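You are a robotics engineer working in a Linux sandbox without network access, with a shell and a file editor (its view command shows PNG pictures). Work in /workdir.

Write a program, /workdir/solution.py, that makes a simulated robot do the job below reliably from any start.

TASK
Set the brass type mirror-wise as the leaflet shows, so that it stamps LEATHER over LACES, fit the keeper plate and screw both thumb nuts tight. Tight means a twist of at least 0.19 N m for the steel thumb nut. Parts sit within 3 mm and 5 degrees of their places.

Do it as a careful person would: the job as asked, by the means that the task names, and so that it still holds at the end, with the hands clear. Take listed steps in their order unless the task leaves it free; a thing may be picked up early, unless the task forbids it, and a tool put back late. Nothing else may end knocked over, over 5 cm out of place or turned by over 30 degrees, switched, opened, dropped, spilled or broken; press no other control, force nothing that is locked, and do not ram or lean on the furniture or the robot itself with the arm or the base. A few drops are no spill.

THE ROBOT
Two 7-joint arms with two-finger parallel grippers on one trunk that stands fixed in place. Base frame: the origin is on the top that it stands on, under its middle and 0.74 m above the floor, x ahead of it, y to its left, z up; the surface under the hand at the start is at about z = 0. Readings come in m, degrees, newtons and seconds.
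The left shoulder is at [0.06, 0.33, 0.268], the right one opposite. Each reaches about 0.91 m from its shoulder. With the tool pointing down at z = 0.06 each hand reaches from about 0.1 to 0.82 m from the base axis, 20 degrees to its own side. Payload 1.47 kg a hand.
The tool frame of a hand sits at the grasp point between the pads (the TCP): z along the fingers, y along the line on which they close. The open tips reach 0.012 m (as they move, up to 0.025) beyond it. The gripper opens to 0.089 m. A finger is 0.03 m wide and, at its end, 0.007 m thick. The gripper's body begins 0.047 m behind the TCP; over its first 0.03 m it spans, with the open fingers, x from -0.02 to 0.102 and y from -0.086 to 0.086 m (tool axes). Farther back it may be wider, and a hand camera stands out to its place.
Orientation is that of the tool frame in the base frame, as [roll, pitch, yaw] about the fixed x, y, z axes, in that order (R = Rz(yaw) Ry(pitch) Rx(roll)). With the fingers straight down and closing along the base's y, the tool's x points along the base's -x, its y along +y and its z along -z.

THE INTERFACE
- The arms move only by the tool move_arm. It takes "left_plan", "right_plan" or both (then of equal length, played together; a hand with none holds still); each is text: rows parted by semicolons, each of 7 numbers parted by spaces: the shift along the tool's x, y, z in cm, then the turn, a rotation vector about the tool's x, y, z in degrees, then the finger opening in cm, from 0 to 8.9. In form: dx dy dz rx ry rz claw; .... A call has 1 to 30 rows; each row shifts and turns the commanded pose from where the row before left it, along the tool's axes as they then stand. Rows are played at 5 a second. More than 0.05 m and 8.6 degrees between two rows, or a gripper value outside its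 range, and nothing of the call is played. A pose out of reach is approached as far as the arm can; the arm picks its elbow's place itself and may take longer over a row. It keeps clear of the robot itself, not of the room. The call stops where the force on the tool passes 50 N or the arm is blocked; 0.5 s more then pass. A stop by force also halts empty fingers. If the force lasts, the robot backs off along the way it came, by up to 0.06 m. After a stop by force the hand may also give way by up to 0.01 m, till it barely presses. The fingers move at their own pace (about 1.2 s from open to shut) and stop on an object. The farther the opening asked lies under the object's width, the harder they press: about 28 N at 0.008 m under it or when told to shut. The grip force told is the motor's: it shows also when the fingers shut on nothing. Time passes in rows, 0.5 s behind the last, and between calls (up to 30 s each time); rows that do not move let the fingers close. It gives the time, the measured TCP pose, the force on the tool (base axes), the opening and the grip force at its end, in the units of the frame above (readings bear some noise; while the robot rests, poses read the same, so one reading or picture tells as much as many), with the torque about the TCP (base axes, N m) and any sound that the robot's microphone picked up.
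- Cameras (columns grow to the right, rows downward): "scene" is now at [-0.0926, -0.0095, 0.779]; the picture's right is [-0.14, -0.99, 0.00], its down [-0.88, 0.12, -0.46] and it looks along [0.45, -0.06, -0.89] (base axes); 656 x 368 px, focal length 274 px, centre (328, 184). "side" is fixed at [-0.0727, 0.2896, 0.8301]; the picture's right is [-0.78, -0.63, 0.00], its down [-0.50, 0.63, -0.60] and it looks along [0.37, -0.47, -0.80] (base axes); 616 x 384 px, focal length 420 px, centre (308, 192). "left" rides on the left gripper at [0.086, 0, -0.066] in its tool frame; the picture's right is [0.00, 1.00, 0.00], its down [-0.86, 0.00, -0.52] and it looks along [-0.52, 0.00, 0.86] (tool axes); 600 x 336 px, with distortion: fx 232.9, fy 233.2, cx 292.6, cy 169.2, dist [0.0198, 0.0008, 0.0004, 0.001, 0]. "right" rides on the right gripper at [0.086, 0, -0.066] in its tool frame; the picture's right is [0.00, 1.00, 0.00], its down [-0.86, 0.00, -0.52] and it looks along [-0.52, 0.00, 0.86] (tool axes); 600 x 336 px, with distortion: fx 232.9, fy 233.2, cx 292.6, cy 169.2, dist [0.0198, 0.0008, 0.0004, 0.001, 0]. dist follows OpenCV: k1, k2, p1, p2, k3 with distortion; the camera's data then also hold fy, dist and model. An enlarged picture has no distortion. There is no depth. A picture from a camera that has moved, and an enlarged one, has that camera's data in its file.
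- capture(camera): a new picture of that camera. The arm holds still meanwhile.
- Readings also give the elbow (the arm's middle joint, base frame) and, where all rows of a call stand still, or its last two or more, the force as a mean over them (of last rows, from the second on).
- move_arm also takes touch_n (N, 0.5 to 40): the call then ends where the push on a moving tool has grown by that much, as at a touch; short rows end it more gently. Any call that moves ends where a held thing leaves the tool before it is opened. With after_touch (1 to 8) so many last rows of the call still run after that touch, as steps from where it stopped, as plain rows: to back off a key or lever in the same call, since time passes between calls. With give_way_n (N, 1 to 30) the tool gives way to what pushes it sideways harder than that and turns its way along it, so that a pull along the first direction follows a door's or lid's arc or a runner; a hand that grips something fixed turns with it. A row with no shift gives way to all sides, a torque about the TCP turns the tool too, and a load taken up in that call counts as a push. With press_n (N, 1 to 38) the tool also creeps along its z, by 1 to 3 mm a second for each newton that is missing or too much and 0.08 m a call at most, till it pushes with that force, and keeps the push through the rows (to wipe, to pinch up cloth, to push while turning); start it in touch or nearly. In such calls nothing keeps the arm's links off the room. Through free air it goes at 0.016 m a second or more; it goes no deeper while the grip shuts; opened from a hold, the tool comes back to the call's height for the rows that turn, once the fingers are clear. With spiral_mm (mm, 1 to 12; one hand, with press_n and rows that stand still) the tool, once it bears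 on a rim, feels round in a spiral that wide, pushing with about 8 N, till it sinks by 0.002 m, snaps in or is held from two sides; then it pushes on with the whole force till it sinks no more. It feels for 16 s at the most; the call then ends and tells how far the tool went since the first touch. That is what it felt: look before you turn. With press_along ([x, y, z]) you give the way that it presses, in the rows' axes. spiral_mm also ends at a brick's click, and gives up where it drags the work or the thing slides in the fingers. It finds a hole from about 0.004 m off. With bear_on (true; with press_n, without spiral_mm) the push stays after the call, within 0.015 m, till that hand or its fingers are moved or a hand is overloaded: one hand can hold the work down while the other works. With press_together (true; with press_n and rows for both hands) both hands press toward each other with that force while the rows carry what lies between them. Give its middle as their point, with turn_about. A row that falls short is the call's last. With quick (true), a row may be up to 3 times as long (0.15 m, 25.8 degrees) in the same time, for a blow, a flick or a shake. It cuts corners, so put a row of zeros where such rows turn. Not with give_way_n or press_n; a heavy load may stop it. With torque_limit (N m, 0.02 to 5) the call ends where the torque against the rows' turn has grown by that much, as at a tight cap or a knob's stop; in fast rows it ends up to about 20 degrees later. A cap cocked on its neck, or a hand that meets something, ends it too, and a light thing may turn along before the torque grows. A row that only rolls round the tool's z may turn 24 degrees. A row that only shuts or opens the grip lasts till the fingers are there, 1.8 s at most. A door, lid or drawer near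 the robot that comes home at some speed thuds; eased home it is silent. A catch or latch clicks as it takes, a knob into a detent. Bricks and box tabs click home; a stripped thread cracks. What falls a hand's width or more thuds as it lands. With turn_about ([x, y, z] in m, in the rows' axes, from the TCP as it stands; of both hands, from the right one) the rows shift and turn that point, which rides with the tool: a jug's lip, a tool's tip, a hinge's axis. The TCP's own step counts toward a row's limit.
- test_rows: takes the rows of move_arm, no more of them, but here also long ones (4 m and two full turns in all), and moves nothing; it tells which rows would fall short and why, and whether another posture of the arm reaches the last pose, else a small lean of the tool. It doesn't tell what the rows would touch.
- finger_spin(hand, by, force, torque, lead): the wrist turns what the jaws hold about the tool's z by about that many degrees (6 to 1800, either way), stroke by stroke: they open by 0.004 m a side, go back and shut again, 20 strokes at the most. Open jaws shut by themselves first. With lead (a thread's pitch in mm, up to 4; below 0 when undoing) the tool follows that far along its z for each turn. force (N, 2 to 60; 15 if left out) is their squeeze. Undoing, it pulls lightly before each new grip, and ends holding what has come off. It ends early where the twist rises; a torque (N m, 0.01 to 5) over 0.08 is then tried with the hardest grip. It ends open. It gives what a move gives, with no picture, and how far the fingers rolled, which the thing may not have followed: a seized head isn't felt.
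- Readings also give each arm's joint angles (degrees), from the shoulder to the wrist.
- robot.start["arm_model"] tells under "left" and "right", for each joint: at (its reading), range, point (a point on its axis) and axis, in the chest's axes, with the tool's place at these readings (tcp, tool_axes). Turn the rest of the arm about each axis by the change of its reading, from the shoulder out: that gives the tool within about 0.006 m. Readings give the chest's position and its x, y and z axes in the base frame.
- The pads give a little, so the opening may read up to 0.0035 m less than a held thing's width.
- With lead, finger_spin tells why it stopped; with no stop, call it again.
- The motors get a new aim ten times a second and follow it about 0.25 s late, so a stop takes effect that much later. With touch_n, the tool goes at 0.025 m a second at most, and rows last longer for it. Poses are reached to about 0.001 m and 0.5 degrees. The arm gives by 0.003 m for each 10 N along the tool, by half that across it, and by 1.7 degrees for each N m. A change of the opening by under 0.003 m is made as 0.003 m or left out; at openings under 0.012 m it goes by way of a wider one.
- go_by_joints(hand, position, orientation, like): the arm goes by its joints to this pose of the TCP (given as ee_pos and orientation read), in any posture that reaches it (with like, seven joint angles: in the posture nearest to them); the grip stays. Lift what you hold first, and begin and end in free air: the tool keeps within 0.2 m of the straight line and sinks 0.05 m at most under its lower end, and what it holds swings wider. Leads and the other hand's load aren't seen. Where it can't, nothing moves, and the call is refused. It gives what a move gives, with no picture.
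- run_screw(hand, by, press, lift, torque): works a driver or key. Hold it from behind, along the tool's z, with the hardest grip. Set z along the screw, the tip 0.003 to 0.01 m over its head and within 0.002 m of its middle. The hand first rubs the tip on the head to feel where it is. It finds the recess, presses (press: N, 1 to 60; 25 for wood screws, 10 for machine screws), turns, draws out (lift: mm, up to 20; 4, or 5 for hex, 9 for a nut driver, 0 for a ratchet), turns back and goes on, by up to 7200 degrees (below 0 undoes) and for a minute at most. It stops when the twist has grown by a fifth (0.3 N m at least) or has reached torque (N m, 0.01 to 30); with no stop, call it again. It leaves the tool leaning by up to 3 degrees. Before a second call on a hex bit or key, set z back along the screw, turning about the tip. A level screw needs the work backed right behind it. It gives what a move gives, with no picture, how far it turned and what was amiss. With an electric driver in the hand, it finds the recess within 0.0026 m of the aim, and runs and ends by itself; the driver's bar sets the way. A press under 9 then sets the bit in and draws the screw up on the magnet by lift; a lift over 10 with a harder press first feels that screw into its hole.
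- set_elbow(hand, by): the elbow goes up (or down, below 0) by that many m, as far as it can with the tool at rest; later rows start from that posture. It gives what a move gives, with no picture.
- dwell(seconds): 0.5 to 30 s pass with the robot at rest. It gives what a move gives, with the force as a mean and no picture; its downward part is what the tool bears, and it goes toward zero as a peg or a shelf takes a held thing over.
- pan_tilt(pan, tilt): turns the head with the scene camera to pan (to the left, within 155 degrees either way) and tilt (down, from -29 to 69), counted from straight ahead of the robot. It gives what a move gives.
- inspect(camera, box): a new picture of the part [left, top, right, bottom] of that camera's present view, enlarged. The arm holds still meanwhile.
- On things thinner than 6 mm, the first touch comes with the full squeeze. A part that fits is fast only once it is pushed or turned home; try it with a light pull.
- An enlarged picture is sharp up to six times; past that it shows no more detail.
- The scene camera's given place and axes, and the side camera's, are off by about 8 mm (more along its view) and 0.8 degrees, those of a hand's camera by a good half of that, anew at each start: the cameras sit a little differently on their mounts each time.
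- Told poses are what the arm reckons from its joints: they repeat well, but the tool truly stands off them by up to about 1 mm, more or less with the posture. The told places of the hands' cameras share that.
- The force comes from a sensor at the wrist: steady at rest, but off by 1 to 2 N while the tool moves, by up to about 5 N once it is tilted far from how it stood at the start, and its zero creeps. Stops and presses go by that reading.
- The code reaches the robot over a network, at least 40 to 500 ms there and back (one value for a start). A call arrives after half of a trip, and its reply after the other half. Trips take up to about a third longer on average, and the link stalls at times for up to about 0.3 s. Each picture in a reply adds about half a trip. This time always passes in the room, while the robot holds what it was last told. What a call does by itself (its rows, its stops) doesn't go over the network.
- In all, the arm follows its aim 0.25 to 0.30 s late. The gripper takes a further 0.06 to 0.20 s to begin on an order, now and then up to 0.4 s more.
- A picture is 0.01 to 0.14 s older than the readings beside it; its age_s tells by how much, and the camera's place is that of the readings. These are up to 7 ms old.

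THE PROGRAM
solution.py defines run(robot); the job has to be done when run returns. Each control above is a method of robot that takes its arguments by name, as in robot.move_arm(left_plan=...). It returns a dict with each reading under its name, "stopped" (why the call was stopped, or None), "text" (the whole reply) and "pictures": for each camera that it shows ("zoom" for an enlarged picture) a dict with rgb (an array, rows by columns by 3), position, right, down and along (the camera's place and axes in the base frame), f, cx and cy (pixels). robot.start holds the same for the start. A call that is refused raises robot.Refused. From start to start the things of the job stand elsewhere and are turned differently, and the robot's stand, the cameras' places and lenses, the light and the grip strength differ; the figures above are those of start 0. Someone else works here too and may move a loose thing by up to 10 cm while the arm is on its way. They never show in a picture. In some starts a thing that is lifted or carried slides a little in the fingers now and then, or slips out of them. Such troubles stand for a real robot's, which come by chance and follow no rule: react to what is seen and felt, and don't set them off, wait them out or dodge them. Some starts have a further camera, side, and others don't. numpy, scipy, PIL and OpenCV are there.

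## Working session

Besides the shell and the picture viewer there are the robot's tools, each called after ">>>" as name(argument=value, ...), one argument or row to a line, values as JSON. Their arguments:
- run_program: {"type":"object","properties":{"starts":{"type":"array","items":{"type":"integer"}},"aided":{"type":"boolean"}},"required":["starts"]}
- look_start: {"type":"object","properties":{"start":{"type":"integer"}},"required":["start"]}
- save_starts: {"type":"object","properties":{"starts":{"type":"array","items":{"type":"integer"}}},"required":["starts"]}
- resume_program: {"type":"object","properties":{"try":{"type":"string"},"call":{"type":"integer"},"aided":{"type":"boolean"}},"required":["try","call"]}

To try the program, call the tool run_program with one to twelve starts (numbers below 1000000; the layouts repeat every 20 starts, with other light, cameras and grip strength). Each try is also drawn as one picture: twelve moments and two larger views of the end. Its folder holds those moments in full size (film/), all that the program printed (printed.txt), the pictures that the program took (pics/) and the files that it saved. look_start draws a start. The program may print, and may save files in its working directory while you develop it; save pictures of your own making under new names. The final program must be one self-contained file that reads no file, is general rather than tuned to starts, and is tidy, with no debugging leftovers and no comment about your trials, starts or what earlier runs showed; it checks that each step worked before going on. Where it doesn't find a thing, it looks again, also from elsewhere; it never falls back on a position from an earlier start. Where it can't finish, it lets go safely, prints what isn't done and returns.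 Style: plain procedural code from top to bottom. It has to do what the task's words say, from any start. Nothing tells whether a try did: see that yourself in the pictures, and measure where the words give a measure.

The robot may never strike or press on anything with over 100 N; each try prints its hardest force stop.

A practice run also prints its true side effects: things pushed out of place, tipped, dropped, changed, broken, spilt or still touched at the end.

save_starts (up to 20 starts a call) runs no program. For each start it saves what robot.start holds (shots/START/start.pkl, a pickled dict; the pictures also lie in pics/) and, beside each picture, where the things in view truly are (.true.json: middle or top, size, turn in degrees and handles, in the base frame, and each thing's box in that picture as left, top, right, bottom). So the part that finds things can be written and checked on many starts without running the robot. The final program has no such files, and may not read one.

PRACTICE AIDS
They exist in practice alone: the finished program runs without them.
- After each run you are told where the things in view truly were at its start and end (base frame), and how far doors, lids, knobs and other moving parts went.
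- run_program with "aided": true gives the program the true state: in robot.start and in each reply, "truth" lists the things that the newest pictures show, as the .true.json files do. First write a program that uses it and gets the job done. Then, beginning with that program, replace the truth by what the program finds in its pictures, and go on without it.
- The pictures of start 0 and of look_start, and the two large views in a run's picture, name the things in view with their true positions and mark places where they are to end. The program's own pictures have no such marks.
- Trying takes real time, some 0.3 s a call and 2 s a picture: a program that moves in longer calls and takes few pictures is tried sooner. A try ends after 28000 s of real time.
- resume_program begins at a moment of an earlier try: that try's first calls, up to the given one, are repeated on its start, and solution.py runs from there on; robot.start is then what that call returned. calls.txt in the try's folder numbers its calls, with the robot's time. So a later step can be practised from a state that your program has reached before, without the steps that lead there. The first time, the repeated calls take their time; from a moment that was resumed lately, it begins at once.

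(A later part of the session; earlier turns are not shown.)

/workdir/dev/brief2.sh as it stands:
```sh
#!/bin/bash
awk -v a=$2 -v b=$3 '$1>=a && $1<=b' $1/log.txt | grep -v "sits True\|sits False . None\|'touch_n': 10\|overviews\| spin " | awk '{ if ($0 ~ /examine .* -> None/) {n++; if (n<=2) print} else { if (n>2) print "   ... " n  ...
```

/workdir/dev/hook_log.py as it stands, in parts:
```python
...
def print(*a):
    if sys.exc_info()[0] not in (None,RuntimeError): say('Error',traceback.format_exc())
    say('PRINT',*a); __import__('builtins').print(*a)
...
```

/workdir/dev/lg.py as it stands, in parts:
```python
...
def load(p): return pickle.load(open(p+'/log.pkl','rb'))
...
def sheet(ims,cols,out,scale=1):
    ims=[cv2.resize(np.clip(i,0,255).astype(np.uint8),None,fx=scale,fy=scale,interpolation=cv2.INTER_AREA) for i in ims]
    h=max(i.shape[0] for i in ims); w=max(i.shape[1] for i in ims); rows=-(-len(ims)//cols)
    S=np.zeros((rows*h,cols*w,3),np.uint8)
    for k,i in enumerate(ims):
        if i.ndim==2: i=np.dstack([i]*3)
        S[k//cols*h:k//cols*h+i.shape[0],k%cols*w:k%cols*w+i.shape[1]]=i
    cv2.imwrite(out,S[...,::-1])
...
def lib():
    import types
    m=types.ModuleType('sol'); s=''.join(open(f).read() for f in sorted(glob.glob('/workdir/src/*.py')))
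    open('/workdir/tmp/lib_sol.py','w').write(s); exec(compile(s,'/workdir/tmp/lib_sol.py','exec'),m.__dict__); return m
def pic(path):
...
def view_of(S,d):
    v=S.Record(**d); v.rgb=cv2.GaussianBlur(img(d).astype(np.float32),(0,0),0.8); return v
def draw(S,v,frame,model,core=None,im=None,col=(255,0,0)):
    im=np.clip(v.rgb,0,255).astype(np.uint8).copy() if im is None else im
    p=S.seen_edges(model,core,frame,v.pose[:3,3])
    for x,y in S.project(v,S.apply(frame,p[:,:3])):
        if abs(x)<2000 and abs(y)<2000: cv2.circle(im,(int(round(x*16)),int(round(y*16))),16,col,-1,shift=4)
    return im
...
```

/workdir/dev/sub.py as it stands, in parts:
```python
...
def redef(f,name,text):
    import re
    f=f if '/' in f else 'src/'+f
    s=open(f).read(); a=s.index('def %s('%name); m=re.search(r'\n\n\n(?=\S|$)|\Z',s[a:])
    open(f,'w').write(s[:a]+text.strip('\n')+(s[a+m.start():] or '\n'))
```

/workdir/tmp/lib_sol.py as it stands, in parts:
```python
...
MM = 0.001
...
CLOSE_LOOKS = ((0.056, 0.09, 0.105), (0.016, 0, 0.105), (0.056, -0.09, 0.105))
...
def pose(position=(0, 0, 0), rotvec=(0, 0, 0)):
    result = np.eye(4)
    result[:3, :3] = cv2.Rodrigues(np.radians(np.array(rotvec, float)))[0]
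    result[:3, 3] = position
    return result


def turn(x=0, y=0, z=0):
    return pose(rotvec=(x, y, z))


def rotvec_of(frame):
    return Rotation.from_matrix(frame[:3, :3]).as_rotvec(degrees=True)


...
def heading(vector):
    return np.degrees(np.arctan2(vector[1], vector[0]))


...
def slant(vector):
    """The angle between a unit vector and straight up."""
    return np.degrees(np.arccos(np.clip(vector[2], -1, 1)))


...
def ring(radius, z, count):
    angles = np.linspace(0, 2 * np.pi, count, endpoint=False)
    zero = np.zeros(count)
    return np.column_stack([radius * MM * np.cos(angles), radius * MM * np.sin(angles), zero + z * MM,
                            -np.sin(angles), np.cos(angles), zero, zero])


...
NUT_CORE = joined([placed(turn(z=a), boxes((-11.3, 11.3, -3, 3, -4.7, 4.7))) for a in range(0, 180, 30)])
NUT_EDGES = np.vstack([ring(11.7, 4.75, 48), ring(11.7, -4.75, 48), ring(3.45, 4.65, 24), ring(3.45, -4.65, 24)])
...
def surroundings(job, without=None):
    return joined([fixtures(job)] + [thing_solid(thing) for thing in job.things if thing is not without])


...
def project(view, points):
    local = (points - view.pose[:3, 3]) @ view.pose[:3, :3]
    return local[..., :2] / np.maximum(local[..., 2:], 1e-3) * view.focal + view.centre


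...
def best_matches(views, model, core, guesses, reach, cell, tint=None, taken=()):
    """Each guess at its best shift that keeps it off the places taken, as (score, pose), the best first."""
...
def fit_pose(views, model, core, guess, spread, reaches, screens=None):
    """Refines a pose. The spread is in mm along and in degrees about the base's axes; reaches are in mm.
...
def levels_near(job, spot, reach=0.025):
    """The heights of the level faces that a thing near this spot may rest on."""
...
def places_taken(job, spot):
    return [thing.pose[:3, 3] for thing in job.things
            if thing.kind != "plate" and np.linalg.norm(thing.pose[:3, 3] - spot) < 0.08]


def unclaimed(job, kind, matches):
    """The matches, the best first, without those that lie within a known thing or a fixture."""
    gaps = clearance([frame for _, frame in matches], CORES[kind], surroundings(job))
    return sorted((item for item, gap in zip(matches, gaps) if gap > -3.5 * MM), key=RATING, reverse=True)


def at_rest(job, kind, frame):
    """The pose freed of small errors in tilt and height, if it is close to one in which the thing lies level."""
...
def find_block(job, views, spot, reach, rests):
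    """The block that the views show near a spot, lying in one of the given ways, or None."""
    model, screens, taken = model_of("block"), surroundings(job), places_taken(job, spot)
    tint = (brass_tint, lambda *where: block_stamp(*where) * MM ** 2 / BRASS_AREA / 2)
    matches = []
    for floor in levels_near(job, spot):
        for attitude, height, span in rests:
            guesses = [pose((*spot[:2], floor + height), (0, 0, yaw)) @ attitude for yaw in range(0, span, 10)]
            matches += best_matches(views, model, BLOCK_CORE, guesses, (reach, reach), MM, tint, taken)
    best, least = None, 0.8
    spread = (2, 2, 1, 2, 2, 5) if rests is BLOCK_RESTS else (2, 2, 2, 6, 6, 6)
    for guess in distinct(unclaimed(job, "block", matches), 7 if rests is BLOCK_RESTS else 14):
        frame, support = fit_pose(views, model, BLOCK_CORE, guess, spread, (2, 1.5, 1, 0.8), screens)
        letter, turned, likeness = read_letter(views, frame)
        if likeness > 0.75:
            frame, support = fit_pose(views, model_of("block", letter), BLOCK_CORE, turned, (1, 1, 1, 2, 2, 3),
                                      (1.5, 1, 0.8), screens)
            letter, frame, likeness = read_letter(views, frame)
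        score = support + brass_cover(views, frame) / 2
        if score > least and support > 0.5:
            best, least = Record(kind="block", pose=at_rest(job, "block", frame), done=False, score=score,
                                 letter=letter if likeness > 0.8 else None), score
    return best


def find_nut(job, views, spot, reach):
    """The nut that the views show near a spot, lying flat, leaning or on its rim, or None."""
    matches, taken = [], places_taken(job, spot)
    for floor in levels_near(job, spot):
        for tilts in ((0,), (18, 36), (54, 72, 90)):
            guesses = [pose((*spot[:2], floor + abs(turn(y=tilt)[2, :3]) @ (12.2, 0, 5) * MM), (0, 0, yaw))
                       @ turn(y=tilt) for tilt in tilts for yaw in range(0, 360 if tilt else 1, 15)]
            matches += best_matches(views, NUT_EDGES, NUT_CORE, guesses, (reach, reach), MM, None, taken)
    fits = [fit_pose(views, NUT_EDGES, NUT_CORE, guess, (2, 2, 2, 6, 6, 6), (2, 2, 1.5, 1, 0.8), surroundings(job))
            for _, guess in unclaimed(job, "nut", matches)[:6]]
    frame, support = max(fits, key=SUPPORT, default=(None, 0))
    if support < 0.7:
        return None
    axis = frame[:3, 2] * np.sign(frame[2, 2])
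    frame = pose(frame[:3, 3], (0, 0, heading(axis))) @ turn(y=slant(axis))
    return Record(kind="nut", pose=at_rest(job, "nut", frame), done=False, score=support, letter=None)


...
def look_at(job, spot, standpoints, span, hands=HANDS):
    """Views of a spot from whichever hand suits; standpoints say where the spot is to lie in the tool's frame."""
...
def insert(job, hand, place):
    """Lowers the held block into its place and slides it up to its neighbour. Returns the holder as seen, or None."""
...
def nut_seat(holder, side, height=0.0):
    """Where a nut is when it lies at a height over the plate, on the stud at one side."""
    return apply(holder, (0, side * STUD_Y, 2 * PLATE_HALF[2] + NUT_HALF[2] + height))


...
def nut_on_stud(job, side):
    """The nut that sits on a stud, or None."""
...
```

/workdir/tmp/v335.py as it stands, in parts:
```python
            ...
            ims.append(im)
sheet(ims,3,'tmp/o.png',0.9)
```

```bash
cd /workdir; sed -n 84,99p src/3_shapes.py; dev/brief2.sh runs/042_start327 1160 1440 | head -60
```

```text
    "L": "53,68 23,68 23,-45 -53,-45 -53,-68 53,-68",
    "E": "-49,68 -49,45 25,45 25,12 -43,12 -43,-11 25,-11 25,-45 -53,-45 -53,-68 53,-68 53,68",
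    "A": "-16,68 -61,-68 -35,-68 -23,-33 23,-33 35,-68 61,-68 16,68 | 0,45 17,-11 -17,-11",
    "T": "61,68 -61,68 -61,45 -15,45 -15,-68 15,-68 15,45 61,45",
    "H": "61,68 31,68 31,14 -31,14 -31,68 -61,68 -61,-68 -31,-68 -31,-10 31,-10 31,-68 61,-68",
    "R": "-16,68 -28,65 -42,58 -49,51 -54,42 -56,32 -55,19 -52,10 -47,1 -38,-6 -27,-11 -62,-68 -30,-68 0,-16 32,-16 "
         "32,-68 61,-68 61,68 | -26,34 -20,42 -12,45 32,45 32,6 -6,6 -17,9 -23,14 -27,23",
    "C": "-14,68 -28,65 -42,57 -54,46 -60,31 -37,24 -27,38 -15,44 -2,46 10,44 18,40 27,29 32,15 32,-7 28,-25 18,-39 "
         "8,-44 -10,-45 -22,-41 -31,-34 -38,-20 -62,-30 -51,-49 -42,-57 -23,-66 -10,-68 15,-66 27,-62 38,-55 46,-48 "
         "53,-38 58,-25 61,-10 61,7 56,32 51,43 36,58 23,64 6,68",
    "S": "-19,67 -37,62 -50,52 -57,34 -29,31 -24,39 -16,45 -5,48 6,48 16,45 22,42 26,33 24,25 15,19 -34,7 -51,-3 "
         "-59,-13 -61,-26 -60,-37 -55,-49 -47,-57 -38,-62 -26,-66 -13,-68 5,-68 20,-66 33,-63 45,-57 57,-44 62,-31 "
         "34,-27 28,-36 18,-44 -6,-47 -17,-45 -25,-42 -31,-36 -32,-28 -29,-22 -21,-16 26,-4 44,5 52,14 55,25 55,39 "
         "50,50 38,60 16,67",
}
LETTERS = {letter: [np.array([(*map(int, point.split(",")), 122) for point in part.split()]) / 10
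1169.0 c753 = examine [458.2 14.7] -> None
1169.0 c753 = examine [105.7 -372.5] -> None
 ... 6 empty examines
1279.3 c834 = examine [453.9 44.8] -> nut None [453. 44.5 27.5] tilt78 yaw179.7 s0.72
1279.3 c834 = examine [464.2 29.7] -> nut None [453. 44.5 27.5] tilt78 yaw179.7 s0.72
1279.3 c834 work_on letter 1 of LEATHER
1279.3 c834 pick block L [209.4 279.5 26.2] tilt0 yaw121.0 s1.25 | left w18 open27 tilt20 cost8.4 held [4. 0. 26.1]
1310.6 c853 = pick True w17.9
1318.5 c859 in hand True shift [-0.9 -0.4 -0. ] rot [0.1 0.6 -0.5] sup 0.79 
1318.5 c860 = sight_holder None
1318.5 c860 = insert FAILED
1318.5 c860 put_down left
1323.6 c864 in hand True shift [0.1 0. -0. ] rot [0. 0.1 -0.3] sup 0.83 
1328.2 c866 move left {'touch_n': 4} err [-0.7 -0.7 4.1] F [1.4 0. -0.5] w17.9 TOUCH
1341.2 c878 = examine [320.3 -85.3] -> block L [320.8 -85.9 26.2] tilt0 yaw-134.7 s0.96
1341.2 c878 review_type 
1362.7 c885 = track_holder [0.7 1.1 0. ] [0. 0. 0.1]
1362.7 c885 = review_type True
1362.7 c885 work_on letter 1 of LEATHER
1362.7 c885 pick block L [320.8 -85.9 26.2] tilt0 yaw-134.7 s0.96 | left w18 open27 tilt0 cost0.2 held [-0. 0. 23.1]
1380.9 c897 = pick True w17.9
1385.0 c901 in hand True shift [-0.2 -0.3 0. ] rot [0. -0.3 -0.3] sup 0.92 
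1385.0 c902 = sight_holder [-1.2 0. 0. ] [-0. -0. -0.1] sup 0.81 
1393.0 c907 move left {'touch_n': 8} err [0.9 -0.1 10.9] F [1.2 -0.1 0. ] w17.9 TOUCH
1398.0 c908 move left {'press_n': 6, 'spiral_mm': 3} err [-2.3 -0.6 -8.2] F [0.8 0.2 0.3] w17.9 stopped in row 3 (left hand): it sank and be
1401.3 c910 move left {'touch_n': 3} err [-0.1 3.4 -0.4] F [1.5 1.1 -0.7] w17.9 TOUCH
1405.0 c914 review_type 
1412.9 c922 = track_holder [0.7 1.1 0. ] [0. 0. 0.1]
1422.1 c931 = review_type True
1422.1 c931 work_on letter 2 of LEATHER
1422.1 c931 pick block E [439.3 165.7 26.2] tilt0 yaw-169.4 s1.15 | left w18 open27 tilt0 cost1.1 held [-11. -0. 23.1]
```

```bash
cd /workdir; ls runs/042_start327/pics | head -50 | tr '\n' ' '; ls runs/042_start327/pics | wc -l; grep "sight_holder" runs/042_start327/log.txt | sed 's/  */ /g' | cut -c1-90; cat > tmp/v327b.py <<'E'
import sys; sys.path.insert(0,'dev')
from lg import *
S=lib()
import __main__; __main__.Record=S.Record
np.set_printoptions(precision=1,suppress=True)
for r in sorted(glob.glob('runs/04[12]*')):
    L,J=load(r)
    j=L[0][3][-1]
    print(r[5:],*['%s hold %s %s corr %s %s'%(h[0],j.arms[h].holder[:3,3]*1000,S.rotvec_of(j.arms[h].holder),j.arms[h].correction[:3,3]*1000,S.rotvec_of(j.arms[h].correction)) for h in S.HANDS])
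E
python3 tmp/v327b.py | sed 's/  */ /g'
```

```text
000_left.json 000_left.png 000_right.json 000_right.png 000_scene.json 000_scene.png 000_side.json 000_side.png 007_scene.json 007_scene.png 008_zoom.json 008_zoom.png 009_zoom.json 009_zoom.png 017_zoom.json 017_zoom.png 021_zoom.json 021_zoom.png 024_zoom.json 024_zoom.png 028_zoom.json 028_zoom.png 032_zoom.json 032_zoom.png 036_zoom.json 036_zoom.png 040_zoom.json 040_zoom.png 044_zoom.json 044_zoom.png 060_zoom.json 060_zoom.png 064_zoom.json 064_zoom.png 067_zoom.json 067_zoom.png 071_zoom.json 071_zoom.png 075_zoom.json 075_zoom.png 078_zoom.json 078_zoom.png 082_zoom.json 082_zoom.png 085_zoom.json 085_zoom.png 094_zoom.json 094_zoom.png 095_zoom.json 095_zoom.png 1446
1318.5 c860 = sight_holder None
1385.0 c902 = sight_holder [-1.2 0. 0. ] [-0. -0. -0.1] sup 0.81 
1446.5 c949 = sight_holder [-1. 0. 0.] [-0. -0. -0.2] sup 0.81 
1514.1 c996 = sight_holder [-1.3 0. 0. ] [-0. -0. -0.3] sup 0.96 
2014.6 c1314 = sight_holder [-0.3 -0. 0. ] [-0. 0. -0.1] sup 0.98 
2266.1 c1465 = sight_holder [-0.3 0. 0. ] [-0. -0. -0.] sup 0.94 
2307.2 c1494 = sight_holder [ 0.2 -0. -0. ] [-0. -0. -0.] sup 1.00 
2380.7 c1549 = sight_holder [ 0.1 -0. -0. ] [-0. -0. 0.] sup 0.99 
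2513.5 c1649 = sight_holder [-0.5 -0. 0. ] [-0. -0. -0.1] sup 1.00 
2555.4 c1680 = sight_holder [-0.9 -0. 0. ] [-0. -0. -0.] sup 1.00 
2596.1 c1709 = sight_holder [-0.5 -0. 0. ] [ 0. -0. -0.] sup 0.96 
3077.6 c1986 = sight_holder [-0.3 0. 0. ] [-0. -0. -0.1] sup 1.00 
3118.0 c2015 = sight_holder [-0.2 0. -0. ] [-0. -0. -0.1] sup 0.81 
3297.4 c2139 = sight_holder [-0.1 0. -0. ] [-0. -0. -0.1] sup 1.00 
3414.7 c2234 = sight_holder [-1.1 -0.5 0. ] [ 0. -0. 0.] sup 0.90 
3568.3 c2346 = sight_holder None
041_start317 l hold [298.8 50.1 30. ] [0.1 0. 0.6] corr [ 0.3 -5.2 5.5] [ 0.4 -0. -0.2] r hold [298.6 49.9 30. ] [-0. -0.1 0.6] corr [ 2.3 -1. 7.5] [-0.1 0. 0.2]
041_start318 l hold [288.9 -0.2 30. ] [-0. -0. 1.9] corr [ 0. 4.8 -5.6] [ 0. 0.1 -0.1] r hold [289.9 0.6 30. ] [-0. 0. 2.3] corr [-1. 1.9 5.7] [0. 0.2 0.2]
041_start331 l hold [348.9 16.3 30. ] [ 0.1 -0. -0. ] corr [-1. 1. 11.5] [0.4 0.3 0.3] r hold [349.1 15.4 30. ] [0. 0. 0.1] corr [-0.9 2.2 -0.6] [ 0.3 -0.1 -0.3]
041_start337 l hold [299.8 49.1 30. ] [ 0.1 -0. 0.6] corr [ 1.3 0.5 -7.1] [0.3 0. 0. ] r hold [301.3 49.5 30. ] [ 0. -0. 0.7] corr [ 2.2 6.9 -5.6] [ 0.4 -0.1 0.1]
042_start320 l hold [300.4 -35.2 30. ] [ 0. -0. -0.1] corr [-1.3 -0.3 -9.8] [0.1 0.1 0.2] r hold [300.7 -35.2 30. ] [ 0.1 0. -0. ] corr [ 2.5 -0.1 -2.3] [-0.3 0. 0.3]
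042_start321 l hold [299.1 65.4 30. ] [-0. -0.1 0.5] corr [-2.2 -0.3 -3.5] [ 0.1 0.2 -0.2] r hold [300.1 64. 30. ] [-0.1 -0.1 -0.6] corr [ 6.2 7.6 -6.9] [ 0.2 -0.1 0.6]
042_start322 l hold [299.2 -34.5 30. ] [ 0. -0.1 -0. ] corr [-3.2 4.3 -6.5] [0.4 0.3 0. ] r hold [299.4 -35.3 30. ] [ 0. -0.1 0.1] corr [-1.6 -4.4 -0.5] [-0. 0.1 0.1]
042_start323 l hold [351.1 15.4 30. ] [-0.1 -0.1 -0.2] corr [-0.4 1.1 5.8] [ 0. -0.3 0. ] r hold [349.6 15.3 30. ] [ 0. -0. -0.4] corr [ -1.3 -1.2 -12.9] [ 0.4 -0.5 -0. ]
042_start324 l hold [350.3 66.5 30. ] [ 0. -0. -0.2] corr [-3.3 -0.5 -0.9] [ 0.4 -0.6 -0.2] r hold [349.6 65.9 30. ] [0. 0. 0.] corr [4. 0.1 1.3] [-0. 0.5 -0.1]
042_start325 l hold [350.7 15.2 30. ] [ 0.1 -0. 0.3] corr [ 5.8 -1.2 3.4] [ 0.3 0.3 -0.6] r hold [352. 15.8 30. ] [ 0.1 -0. 0.3] corr [ -3.2 -1.8 -14.9] [0.2 0.2 0.3]
042_start326 l hold [299.4 65.1 30. ] [-0. -0. -0.] corr [ 2.8 1.9 -1.8] [ 0. -0.2 -0.1] r hold [299.7 64.7 30. ] [-0.1 -0. -0.2] corr [ 0.3 2.6 -4.2] [-0.4 -0.1 0.1]
042_start327 l hold [300.1 64.8 30. ] [ 0.2 -0.1 0.5] corr [ 0.4 3.6 -6.9] [ 0.1 0.8 -0.6] r hold [300.9 64.8 30. ] [-0. -0. -0.2] corr [5.8 1.6 3.4] [ 0.4 -0.2 0.3]
042_start329 l hold [350.3 16.1 30. ] [-0. -0. 0.3] corr [0.3 2. 4.1] [-0.3 0.1 -0.1] r hold [349.7 15.6 30. ] [ 0. -0. -0.2] corr [ 0.1 -2.9 4.6] [0. 0.3 0.5]
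042_start334 l hold [299.7 64.2 30. ] [-0. 0.1 -0. ] corr [-0.8 7.8 2.5] [ 0.4 -0.4 0.1] r hold [299.9 64.4 30. ] [ 0. 0. -0.1] corr [-3.8 7.4 -2.6] [0.3 0. 0.3]
042_start335 l hold [349.5 -70.9 30. ] [ 0. -0.1 -0.5] corr [ -1. 0.6 -11.7] [ 0.1 0.1 -0.4] r hold [350. -71.2 30. ] [-0. 0. -0.4] corr [-1.9 0.4 1.4] [ 0.1 -0.3 -0.4]
042_start338 l hold [289.5 1. 30. ] [ 0. -0.1 2.4] corr [ 1. -6.3 0.1] [-0.2 -0.2 -0.1] r hold [289.1 1.1 30. ] [ 0. -0. 2.3] corr [-0.8 -1.9 0.1] [-0.2 -0. 0.2]
```

```bash
cd /workdir; nproc; free -g | head -2; cat > tmp/nutset.py <<'E'
import sys,re; sys.path.insert(0,'dev')
from lg import *
S=lib()
import __main__; __main__.Record=S.Record
out=[]
for r in sorted(glob.glob('runs/03[23]_*')+glob.glob('runs/039*')+glob.glob('runs/04*')):
    try: L,J=load(r); T=open(r+'/log.txt').read()
    except Exception: continue
    res={}
    for m in re.finditer(r'c(\d+) *= examine \[.*?\] -> (\w+)(.*)',T): res.setdefault(int(m.group(1)),(m.group(2),m.group(3)))
    n=0
    for tag,c,vs,extra in L:
        if tag=='look' and c in res and res[c][0]!='block' and len(vs)>=2:
            out.append((r[5:],c,res[c],vs,extra)); n+=1
    print(r[5:],n,end='; ')
pickle.dump(out,open('tmp/nutset.pkl','wb'))
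print(len(out),sum(o[2][0]=='nut' for o in out))
E
python3 tmp/nutset.py
```

```text
2
               total        used        free      shared  buff/cache   available
Mem:               3           0           2           0           0           3
032_start261 19; 032_start266 6; 032_start269 6; 032_start274 51; 032_start275 2; 032_start278 5; 033_start280 11; 033_start282 6; 033_start283 4; 033_start287 29; 033_start289 12; 033_start294 9; 033_start295 10; 033_start296 5; 039_start302 4; 039_start304 2; 039_start306 2; 039_start308 2; 040_start306 3; 040_start312 2; 040_start313 2; 040_start314 7; 040_start315 3; 040_start316 2; 040_start317 2; 040_start318 3; 040_start319 3; 041_start317 7; 041_start318 4; 041_start331 3; 041_start337 27; 042_start320 2; 042_start321 9; 042_start322 4; 042_start323 4; 042_start324 3; 042_start325 2; 042_start326 2; 042_start327 105; 042_start329 6; 042_start334 7; 042_start335 3; 042_start338 3; 403 142
```

```bash
cd /workdir; cat > tmp/t_nutset.py <<'E'
import sys,re,time; sys.path.insert(0,'dev')
from lg import *
cv2.setNumThreads(1)
S=lib(); MM=S.MM
import __main__; __main__.Record=S.Record
np.set_printoptions(precision=1,suppress=True)
D=pickle.load(open('tmp/nutset.pkl','rb')); part=int(sys.argv[1])
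out=[]
for i,(r,c,res,vs,(spot,job)) in enumerate(D):
    if i%2!=part: continue
    views=[view_of(S,v) for v in vs]; reach=0.02
    span=views[0].rgb.shape[1]/views[0].focal*(spot-views[0].pose[:3,3])@views[0].pose[:3,2]
    reach=float(np.clip((span-0.08)/2,0.02,0.04))
    matches,taken=[],S.places_taken(job,spot)
    for floor in S.levels_near(job,spot):
        for tilts in ((0,),(18,36),(54,72,90)):
            guesses=[S.pose((*spot[:2],floor+abs(S.turn(y=tilt)[2,:3])@(12.2,0,5)*MM),(0,0,yaw))@S.turn(y=tilt) for tilt in tilts for yaw in range(0,360 if tilt else 1,15)]
            matches+=S.best_matches(views,S.NUT_EDGES,S.NUT_CORE,guesses,(reach,reach),MM,None,taken)
    cands=S.unclaimed(job,'nut',matches)[:6]
    fits=[S.fit_pose(views,S.NUT_EDGES,S.NUT_CORE,g,(2,2,2,6,6,6),(2,2,1.5,1,0.8),S.surroundings(job)) for _,g in cands]
    out.append((i,cands,fits))
pickle.dump(out,open('tmp/nutfits%d.pkl'%part,'wb'))
E
time (OMP_NUM_THREADS=1 python3 tmp/t_nutset.py 0 & OMP_NUM_THREADS=1 python3 tmp/t_nutset.py 1; wait)
```

```text
real	8m21.309s
user	16m19.929s
sys	0m0.970s
```

```bash
cd /workdir; cat > tmp/t_nutset2.py <<'E'
import sys,re,time; sys.path.insert(0,'dev')
from lg import *
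S=lib(); MM=S.MM
import __main__; __main__.Record=S.Record
np.set_printoptions(precision=1,suppress=True)
D=pickle.load(open('tmp/nutset.pkl','rb'))
F=sorted(pickle.load(open('tmp/nutfits0.pkl','rb'))+pickle.load(open('tmp/nutfits1.pkl','rb')),key=lambda x:x[0])
OUT=S.ring(11.7,4.75,48); HOLE=S.ring(3.45,4.65,24); FACE=np.vstack([OUT,HOLE])
rows=[]
for i,cands,fits in F:
    r,c,res,vs,(spot,job)=D[i]
    if not fits: continue
    views=[view_of(S,v) for v in vs]; scr=S.surroundings(job)
    f,s=max(fits,key=lambda x:x[1])
    eye=np.mean([v.pose[:3,3] for v in views],axis=0)
    if (eye-f[:3,3])@f[:3,2]<0: f=f@S.turn(y=180)
    f2,sf=S.fit_pose(views,FACE,S.NUT_CORE,f,(1,1,1,2,2,2),(1.5,1.2),scr)
    _,sf8=S.fit_pose(views,FACE,S.NUT_CORE,f,(1,1,1,2,2,2),(1.5,0.8),scr)
    _,sa=S.fit_pose(views,S.NUT_EDGES,S.NUT_CORE,f,(1,1,1,2,2,2),(1.5,1.2),scr)
    rows.append((i,r,c,res[0],s,sa,sf8,sf,f,max(m for m,_ in cands)))
pickle.dump(rows,open('tmp/nutrows.pkl','wb'))
A=np.array([(r[4],r[7]) for r in rows])
b=[0,.3,.4,.5,.55,.6,.65,.7,.75,.8,.85,.9,1.01]
print(b); print(np.histogram2d(A[:,0],A[:,1],bins=(b,b))[0].astype(int))
E
time python3 tmp/t_nutset2.py
```

```text
[0, 0.3, 0.4, 0.5, 0.55, 0.6, 0.65, 0.7, 0.75, 0.8, 0.85, 0.9, 1.01]
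[[13  6  3  1  0  0  0  0  0  0  0  0]
 [10  2  3  1  4  0  0  1  1  0  0  0]
 [19 10  8  5  9  9  3  6  1  0  1  0]
 [ 4  4  5  4  6  2  3  4  6  0  0  0]
 [ 4  1  3  5  4  2 12  8  3  1  1  0]
 [ 1  4  3  0  1  3  4  6  4  4  1  0]
 [ 0  0  0  2  2  2  3  2 15  1  0  0]
 [ 0  0  0  1  0  2  0  0  5  2  2  1]
 [ 0  0  0  0  0  1  0  0  1  0  0  2]
 [ 0  0  0  0  0  0  0  0  0  2  0  7]
 [ 0  0  0  0  0  0  0  0  0  0  0 53]
 [ 0  0  0  0  0  0  0  0  0  0  0 68]]
real	0m25.176s
user	0m25.101s
sys	0m0.192s
```

```bash
cd /workdir; cat > tmp/t_nutset3.py <<'E'
import sys,re,time; sys.path.insert(0,'dev')
from lg import *
S=lib(); MM=S.MM
import __main__; __main__.Record=S.Record
D=pickle.load(open('tmp/nutset.pkl','rb')); rows=pickle.load(open('tmp/nutrows.pkl','rb'))
sel=sorted([r for r in rows if 0.6<=r[4]<0.82 or (r[4]<0.6 and r[7]>0.78)],key=lambda r:-r[4]); print(len(sel))
ims=[]
for i,r,c,res,s,sa,sf8,sf,f,m in sel[:96]:
    v=view_of(S,D[i][3][1]); im=draw(S,v,f,S.NUT_EDGES[::2],S.NUT_CORE)
    p=S.project(v,f[:3,3]); k=0.02*v.focal/((f[:3,3]-v.pose[:3,3])@v.pose[:3,2])
    M=np.array([[65/k,0,65-p[0]*65/k],[0,65/k,65-p[1]*65/k]]); im=cv2.warpAffine(im,M,(130,130),flags=cv2.INTER_AREA)
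    cv2.putText(im,'%s %d %d'%(r[-3:],s*100,sf*100),(2,12),0,0.42,(255,255,0),1); ims.append(im)
sheet(ims,12,'tmp/o.png')
E
python3 tmp/t_nutset3.py
```

```text
82
```

View /workdir/tmp/o.png

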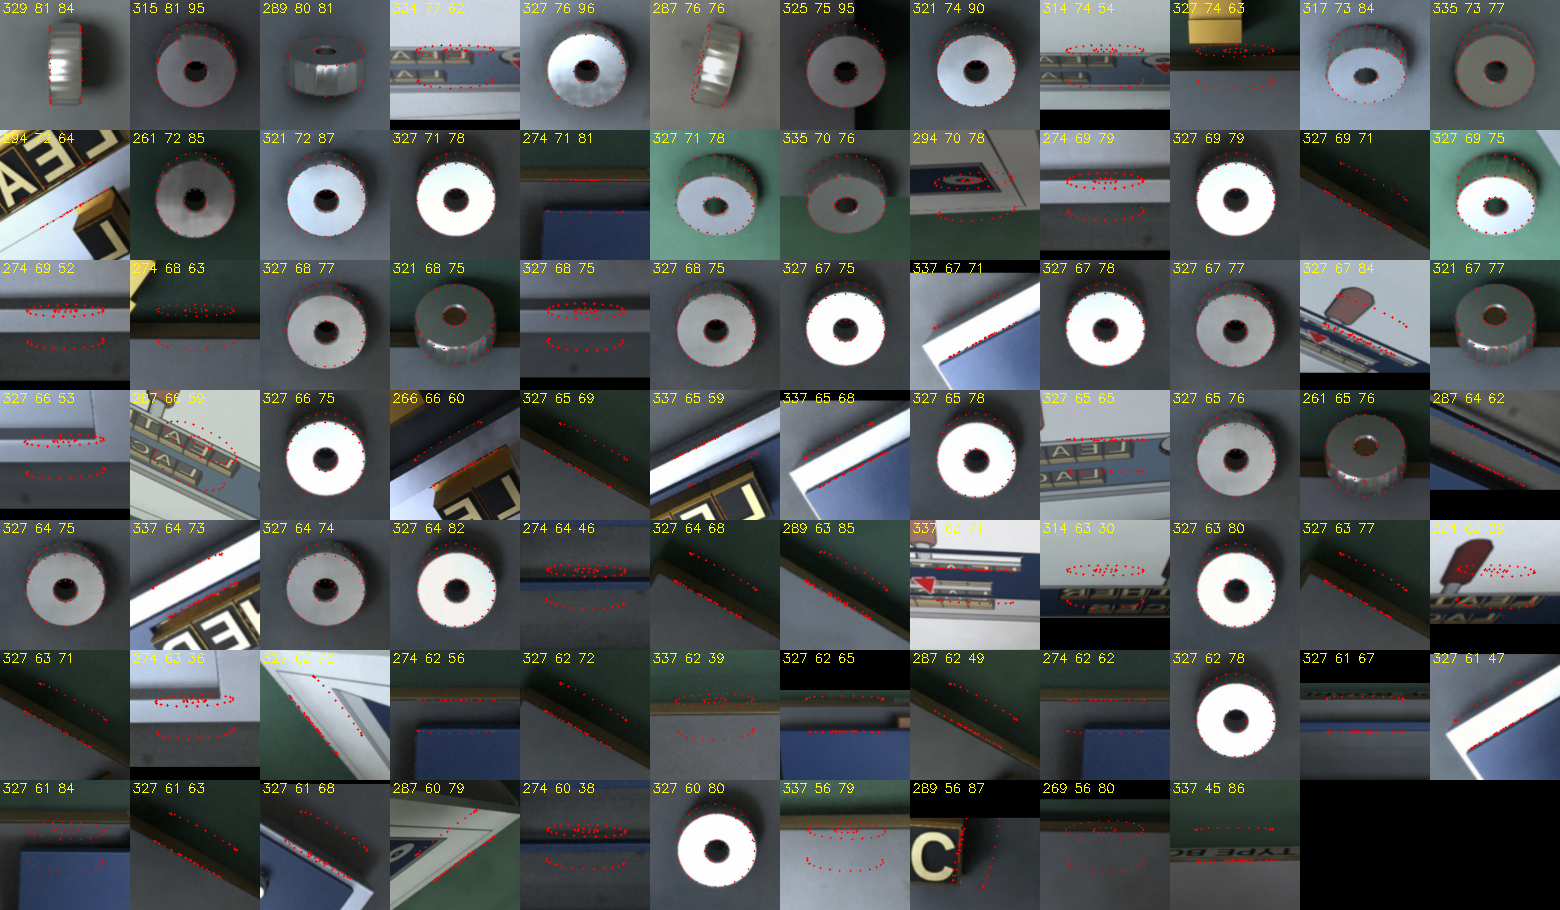

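```bash
cd /workdir; cat > tmp/t_nutset4.py <<'E'
import sys,re,time; sys.path.insert(0,'dev')
from lg import *
S=lib(); MM=S.MM
import __main__; __main__.Record=S.Record
np.set_printoptions(precision=2,suppress=True,linewidth=200)
D=pickle.load(open('tmp/nutset.pkl','rb')); rows=pickle.load(open('tmp/nutrows.pkl','rb'))
def model(ro,rh): return np.vstack([S.ring(ro,4.75,48),S.ring(ro,-4.75,48),S.ring(rh,4.65,24),S.ring(rh,-4.65,24)])
out=[]
for i,r,c,res,s,sa,sf8,sf,f,m in rows:
    if s<0.5: continue
    spot,job=D[i][4]; views=[view_of(S,v) for v in D[i][3]]; scr=S.surroundings(job)
    axis=f[:3,2]*np.sign(f[2,2]); f=S.pose(f[:3,3],(0,0,S.heading(axis)))@S.turn(y=S.slant(axis))
    feats=[]
    for ro,rh,reach in ((11.7,3.45,1.2),(11.7,3.75,1.2),(11.7,3.75,1.0),(11.8,3.8,1.2)):
        f2,sp=S.fit_pose(views,model(ro,rh),S.NUT_CORE,f,(1,1,1,2,2,2),(1.5,reach),scr); feats.append(sp)
    M=model(11.7,3.75)
    g=[S.fit_pose(views,M,S.NUT_CORE,f@S.pose((0,y*MM,0)),(0.3,)*6,(1.2,),scr)[1] for y in (-16,16)]
    out.append((i,r,c,s,feats,g,f))
pickle.dump(out,open('tmp/nutrows2.pkl','wb'))
E
python3 tmp/t_nutset4.py; cat > tmp/t_nutset5.py <<'E'
import sys,re,time; sys.path.insert(0,'dev')
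from lg import *
S=lib(); MM=S.MM
import __main__; __main__.Record=S.Record
np.set_printoptions(precision=2,suppress=True,linewidth=200)
D=pickle.load(open('tmp/nutset.pkl','rb')); R=pickle.load(open('tmp/nutrows2.pkl','rb'))
key=lambda r:r[4][1]-np.mean(r[5])
R.sort(key=key,reverse=True)
print(np.histogram([key(r) for r in R],bins=np.arange(-.2,1.01,.05))[0])
sel=[r for r in R if 0.2<key(r)<0.62]; print(len(sel))
ims=[]
for i,r,c,s,feats,g,f in sel[:96]:
    v=view_of(S,D[i][3][1]); im=draw(S,v,f,S.NUT_EDGES[::2],S.NUT_CORE)
    p=S.project(v,f[:3,3]); k=0.02*v.focal/((f[:3,3]-v.pose[:3,3])@v.pose[:3,2])
    M=np.array([[65/k,0,65-p[0]*65/k],[0,65/k,65-p[1]*65/k]]); im=cv2.warpAffine(im,M,(130,130),flags=cv2.INTER_AREA)
    cv2.putText(im,'%d %d g%d %d'%(s*100,feats[1]*100,g[0]*100,g[1]*100),(2,12),0,0.45,(255,255,0),1); ims.append(im)
sheet(ims,12,'tmp/o.png')
T=np.array([[r[3]]+r[4] for r in R if key(r)>0.55]); print(len(T),np.percentile(T,[0,2,5,10,50],axis=0))
E
python3 tmp/t_nutset5.py
```

```text
[ 0  0  0 11 43 28 25 11  2  1  4  0  0  2  4  6 14 17 22 43 49  5  0  0]
24
156 [[0.6  0.73 0.72 0.69 0.73]
 [0.65 0.74 0.74 0.7  0.74]
 [0.66 0.76 0.74 0.71 0.75]
 [0.7  0.78 0.79 0.74 0.78]
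 [0.89 0.94 0.92 0.89 0.92]]
```

View /workdir/tmp/o.png

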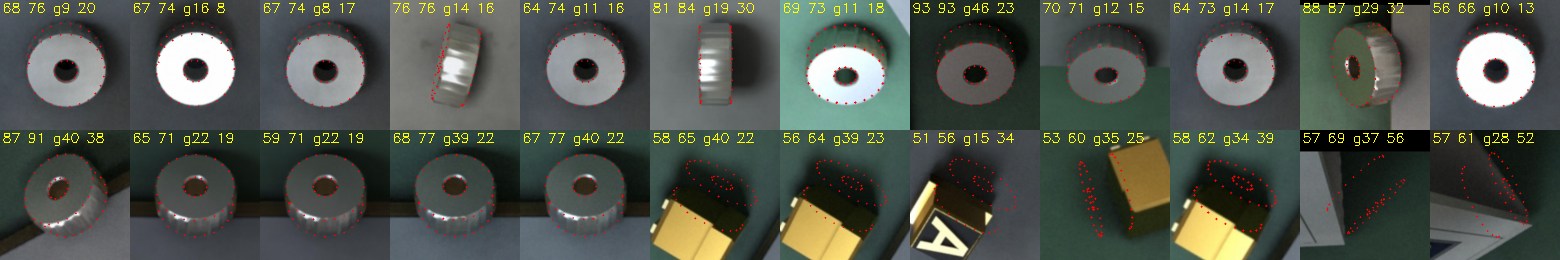

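```bash
cd /workdir; python3 - <<'E'
import sys
sys.path.insert(0,'dev')
from sub import sub, redef
redef('src/7_things.py','find_nut','''def best_nut(job, views, guesses, spread):
    """The nut that the views show near one of the guessed poses, or None.

    Seen edge-on, a nut fits any two straight edges, so it has to fit far better than it does a little to the side.
    """
    screens, best, least = surroundings(job), None, 0.8
    for guess in guesses:
        frame, _ = fit_pose(views, NUT_EDGES, NUT_CORE, guess, spread, (2.5, 2, 1.5, 1, 0.8), screens)
        axis = frame[:3, 2] * np.sign(frame[2, 2])
        frame = pose(frame[:3, 3], (0, 0, heading(axis))) @ turn(y=slant(axis))
        here, *aside = (fit_pose(views, NUT_EDGES, NUT_CORE, frame @ pose((0, y * MM, 0)), [0.3] * 6, (1.2, 1.2),
                                 screens)[1] for y in (0, -16, 16))
        score = 0.4 + here - np.mean(aside)
        if score > least:
            best, least = Record(kind="nut", pose=frame, done=False, score=score, letter=None), score
    return best


def find_nut(job, views, spot, reach):
    """The nut that the views show near a spot, lying flat, leaning or on its rim, or None."""
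    matches, taken = [], places_taken(job, spot)
    for floor in levels_near(job, spot):
        for tilts in ((0,), (18, 36), (54, 72, 90)):
            guesses = [pose((*spot[:2], floor + abs(turn(y=tilt)[2, :3]) @ (12.2, 0, 5) * MM), (0, 0, yaw))
                       @ turn(y=tilt) for tilt in tilts for yaw in range(0, 360 if tilt else 1, 15)]
            matches += best_matches(views, NUT_EDGES, NUT_CORE, guesses, (reach, reach), MM, None, taken)
    nut = best_nut(job, views, [guess for _, guess in unclaimed(job, "nut", matches)[:6]], (2, 2, 2, 6, 6, 6))
    if nut is not None:
        nut.pose = at_rest(job, "nut", nut.pose)
    return nut
''')
redef('src/d_nuts.py','nut_on_stud','''def nut_on_stud(job, side):
    """The nut that sits on a stud, or None."""
    views = look_at(job, nut_seat(job.holder, side), CLOSE_LOOKS, 0.12)
    if not views:
        return None
    holder = job.arms[views[0].hand].holder
    guesses = [pose(nut_seat(holder, side, height * MM)) for height in (0, 3, 6, 9)]
    guesses += [guess for _, guess in best_matches(views, NUT_EDGES, NUT_CORE, guesses, (4 * MM, 4 * MM), MM)]
    nut = best_nut(job, views, guesses, (1.5, 1.5, 1.5, 4, 4, 0.01))
    return nut if nut and np.hypot(*(nut.pose[:3, 3] - nut_seat(holder, side))[:2]) < 4.5 * MM else None
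''')
E
cat > tmp/t_nutset6.py <<'E'
import sys,re,time; sys.path.insert(0,'dev')
from lg import *
S=lib(); MM=S.MM
import __main__; __main__.Record=S.Record
src=open('tmp/lib_sol.py').read()
np.set_printoptions(precision=2,suppress=True,linewidth=200)
import inspect
code=src[src.index('def best_nut'):src.index('def find_nut')].replace('None, 0.8','None, -1'); exec(code,S.__dict__)
D=pickle.load(open('tmp/nutset.pkl','rb'))
F=sorted(pickle.load(open('tmp/nutfits0.pkl','rb'))+pickle.load(open('tmp/nutfits1.pkl','rb')),key=lambda x:x[0])
out=[]
for i,cands,fits in F[int(sys.argv[1])::2]:
    r,c,res,vs,(spot,job)=D[i]
    if not fits: continue
    n=S.best_nut(job,[view_of(S,v) for v in vs],[g for _,g in cands],(2,2,2,6,6,6))
    f,s=max(fits,key=lambda x:x[1])
    out.append((i,r,c,n.score,n.pose,s,f))
pickle.dump(out,open('tmp/nutrows3_%s.pkl'%sys.argv[1],'wb'))
E
time (OMP_NUM_THREADS=1 python3 tmp/t_nutset6.py 0 & OMP_NUM_THREADS=1 python3 tmp/t_nutset6.py 1; wait)
cat > tmp/t_nutset7.py <<'E'
import sys,re,time; sys.path.insert(0,'dev')
from lg import *
S=lib(); MM=S.MM
import __main__; __main__.Record=S.Record
np.set_printoptions(precision=2,suppress=True,linewidth=200)
D=pickle.load(open('tmp/nutset.pkl','rb')); R=pickle.load(open('tmp/nutrows3_0.pkl','rb'))+pickle.load(open('tmp/nutrows3_1.pkl','rb'))
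R.sort(key=lambda r:-r[3])
print(np.histogram([r[3] for r in R],bins=np.arange(.3,1.41,.05))[0])
d=np.array([(np.linalg.norm(r[4][:3,3]-r[6][:3,3])*1000,np.degrees(np.arccos(min(1,abs(r[4][:3,2]@r[6][:3,2]))))) for r in R if r[3]>.8]); print(np.percentile(d,[50,90,98,100],axis=0).T)
ims=[]
for i,r,c,sc,f,s,_ in [r for r in R if 0.68<r[3]<0.99][:72]:
    v=view_of(S,D[i][3][1]); im=draw(S,v,f,S.NUT_EDGES[::2],S.NUT_CORE)
    p=S.project(v,f[:3,3]); k=0.02*v.focal/((f[:3,3]-v.pose[:3,3])@v.pose[:3,2])
    M=np.array([[65/k,0,65-p[0]*65/k],[0,65/k,65-p[1]*65/k]]); im=cv2.warpAffine(im,M,(130,130),flags=cv2.INTER_AREA)
    cv2.putText(im,'%s %d (%d)'%(r[-3:],sc*100,s*100),(2,12),0,0.45,(255,255,0),1); ims.append(im)
sheet(ims,12,'tmp/o.png')
E
python3 tmp/t_nutset7.py
```

```text
[ 0  1 16 51 71 68 17  7  8  1  1  3  2  3 11 16  9 21 53 40  4  0]
[[ 0.05  0.27  0.4   2.47]
 [ 0.25  2.3   4.9  12.06]]
real	2m34.685s
user	5m2.485s
sys	0m0.415s
```

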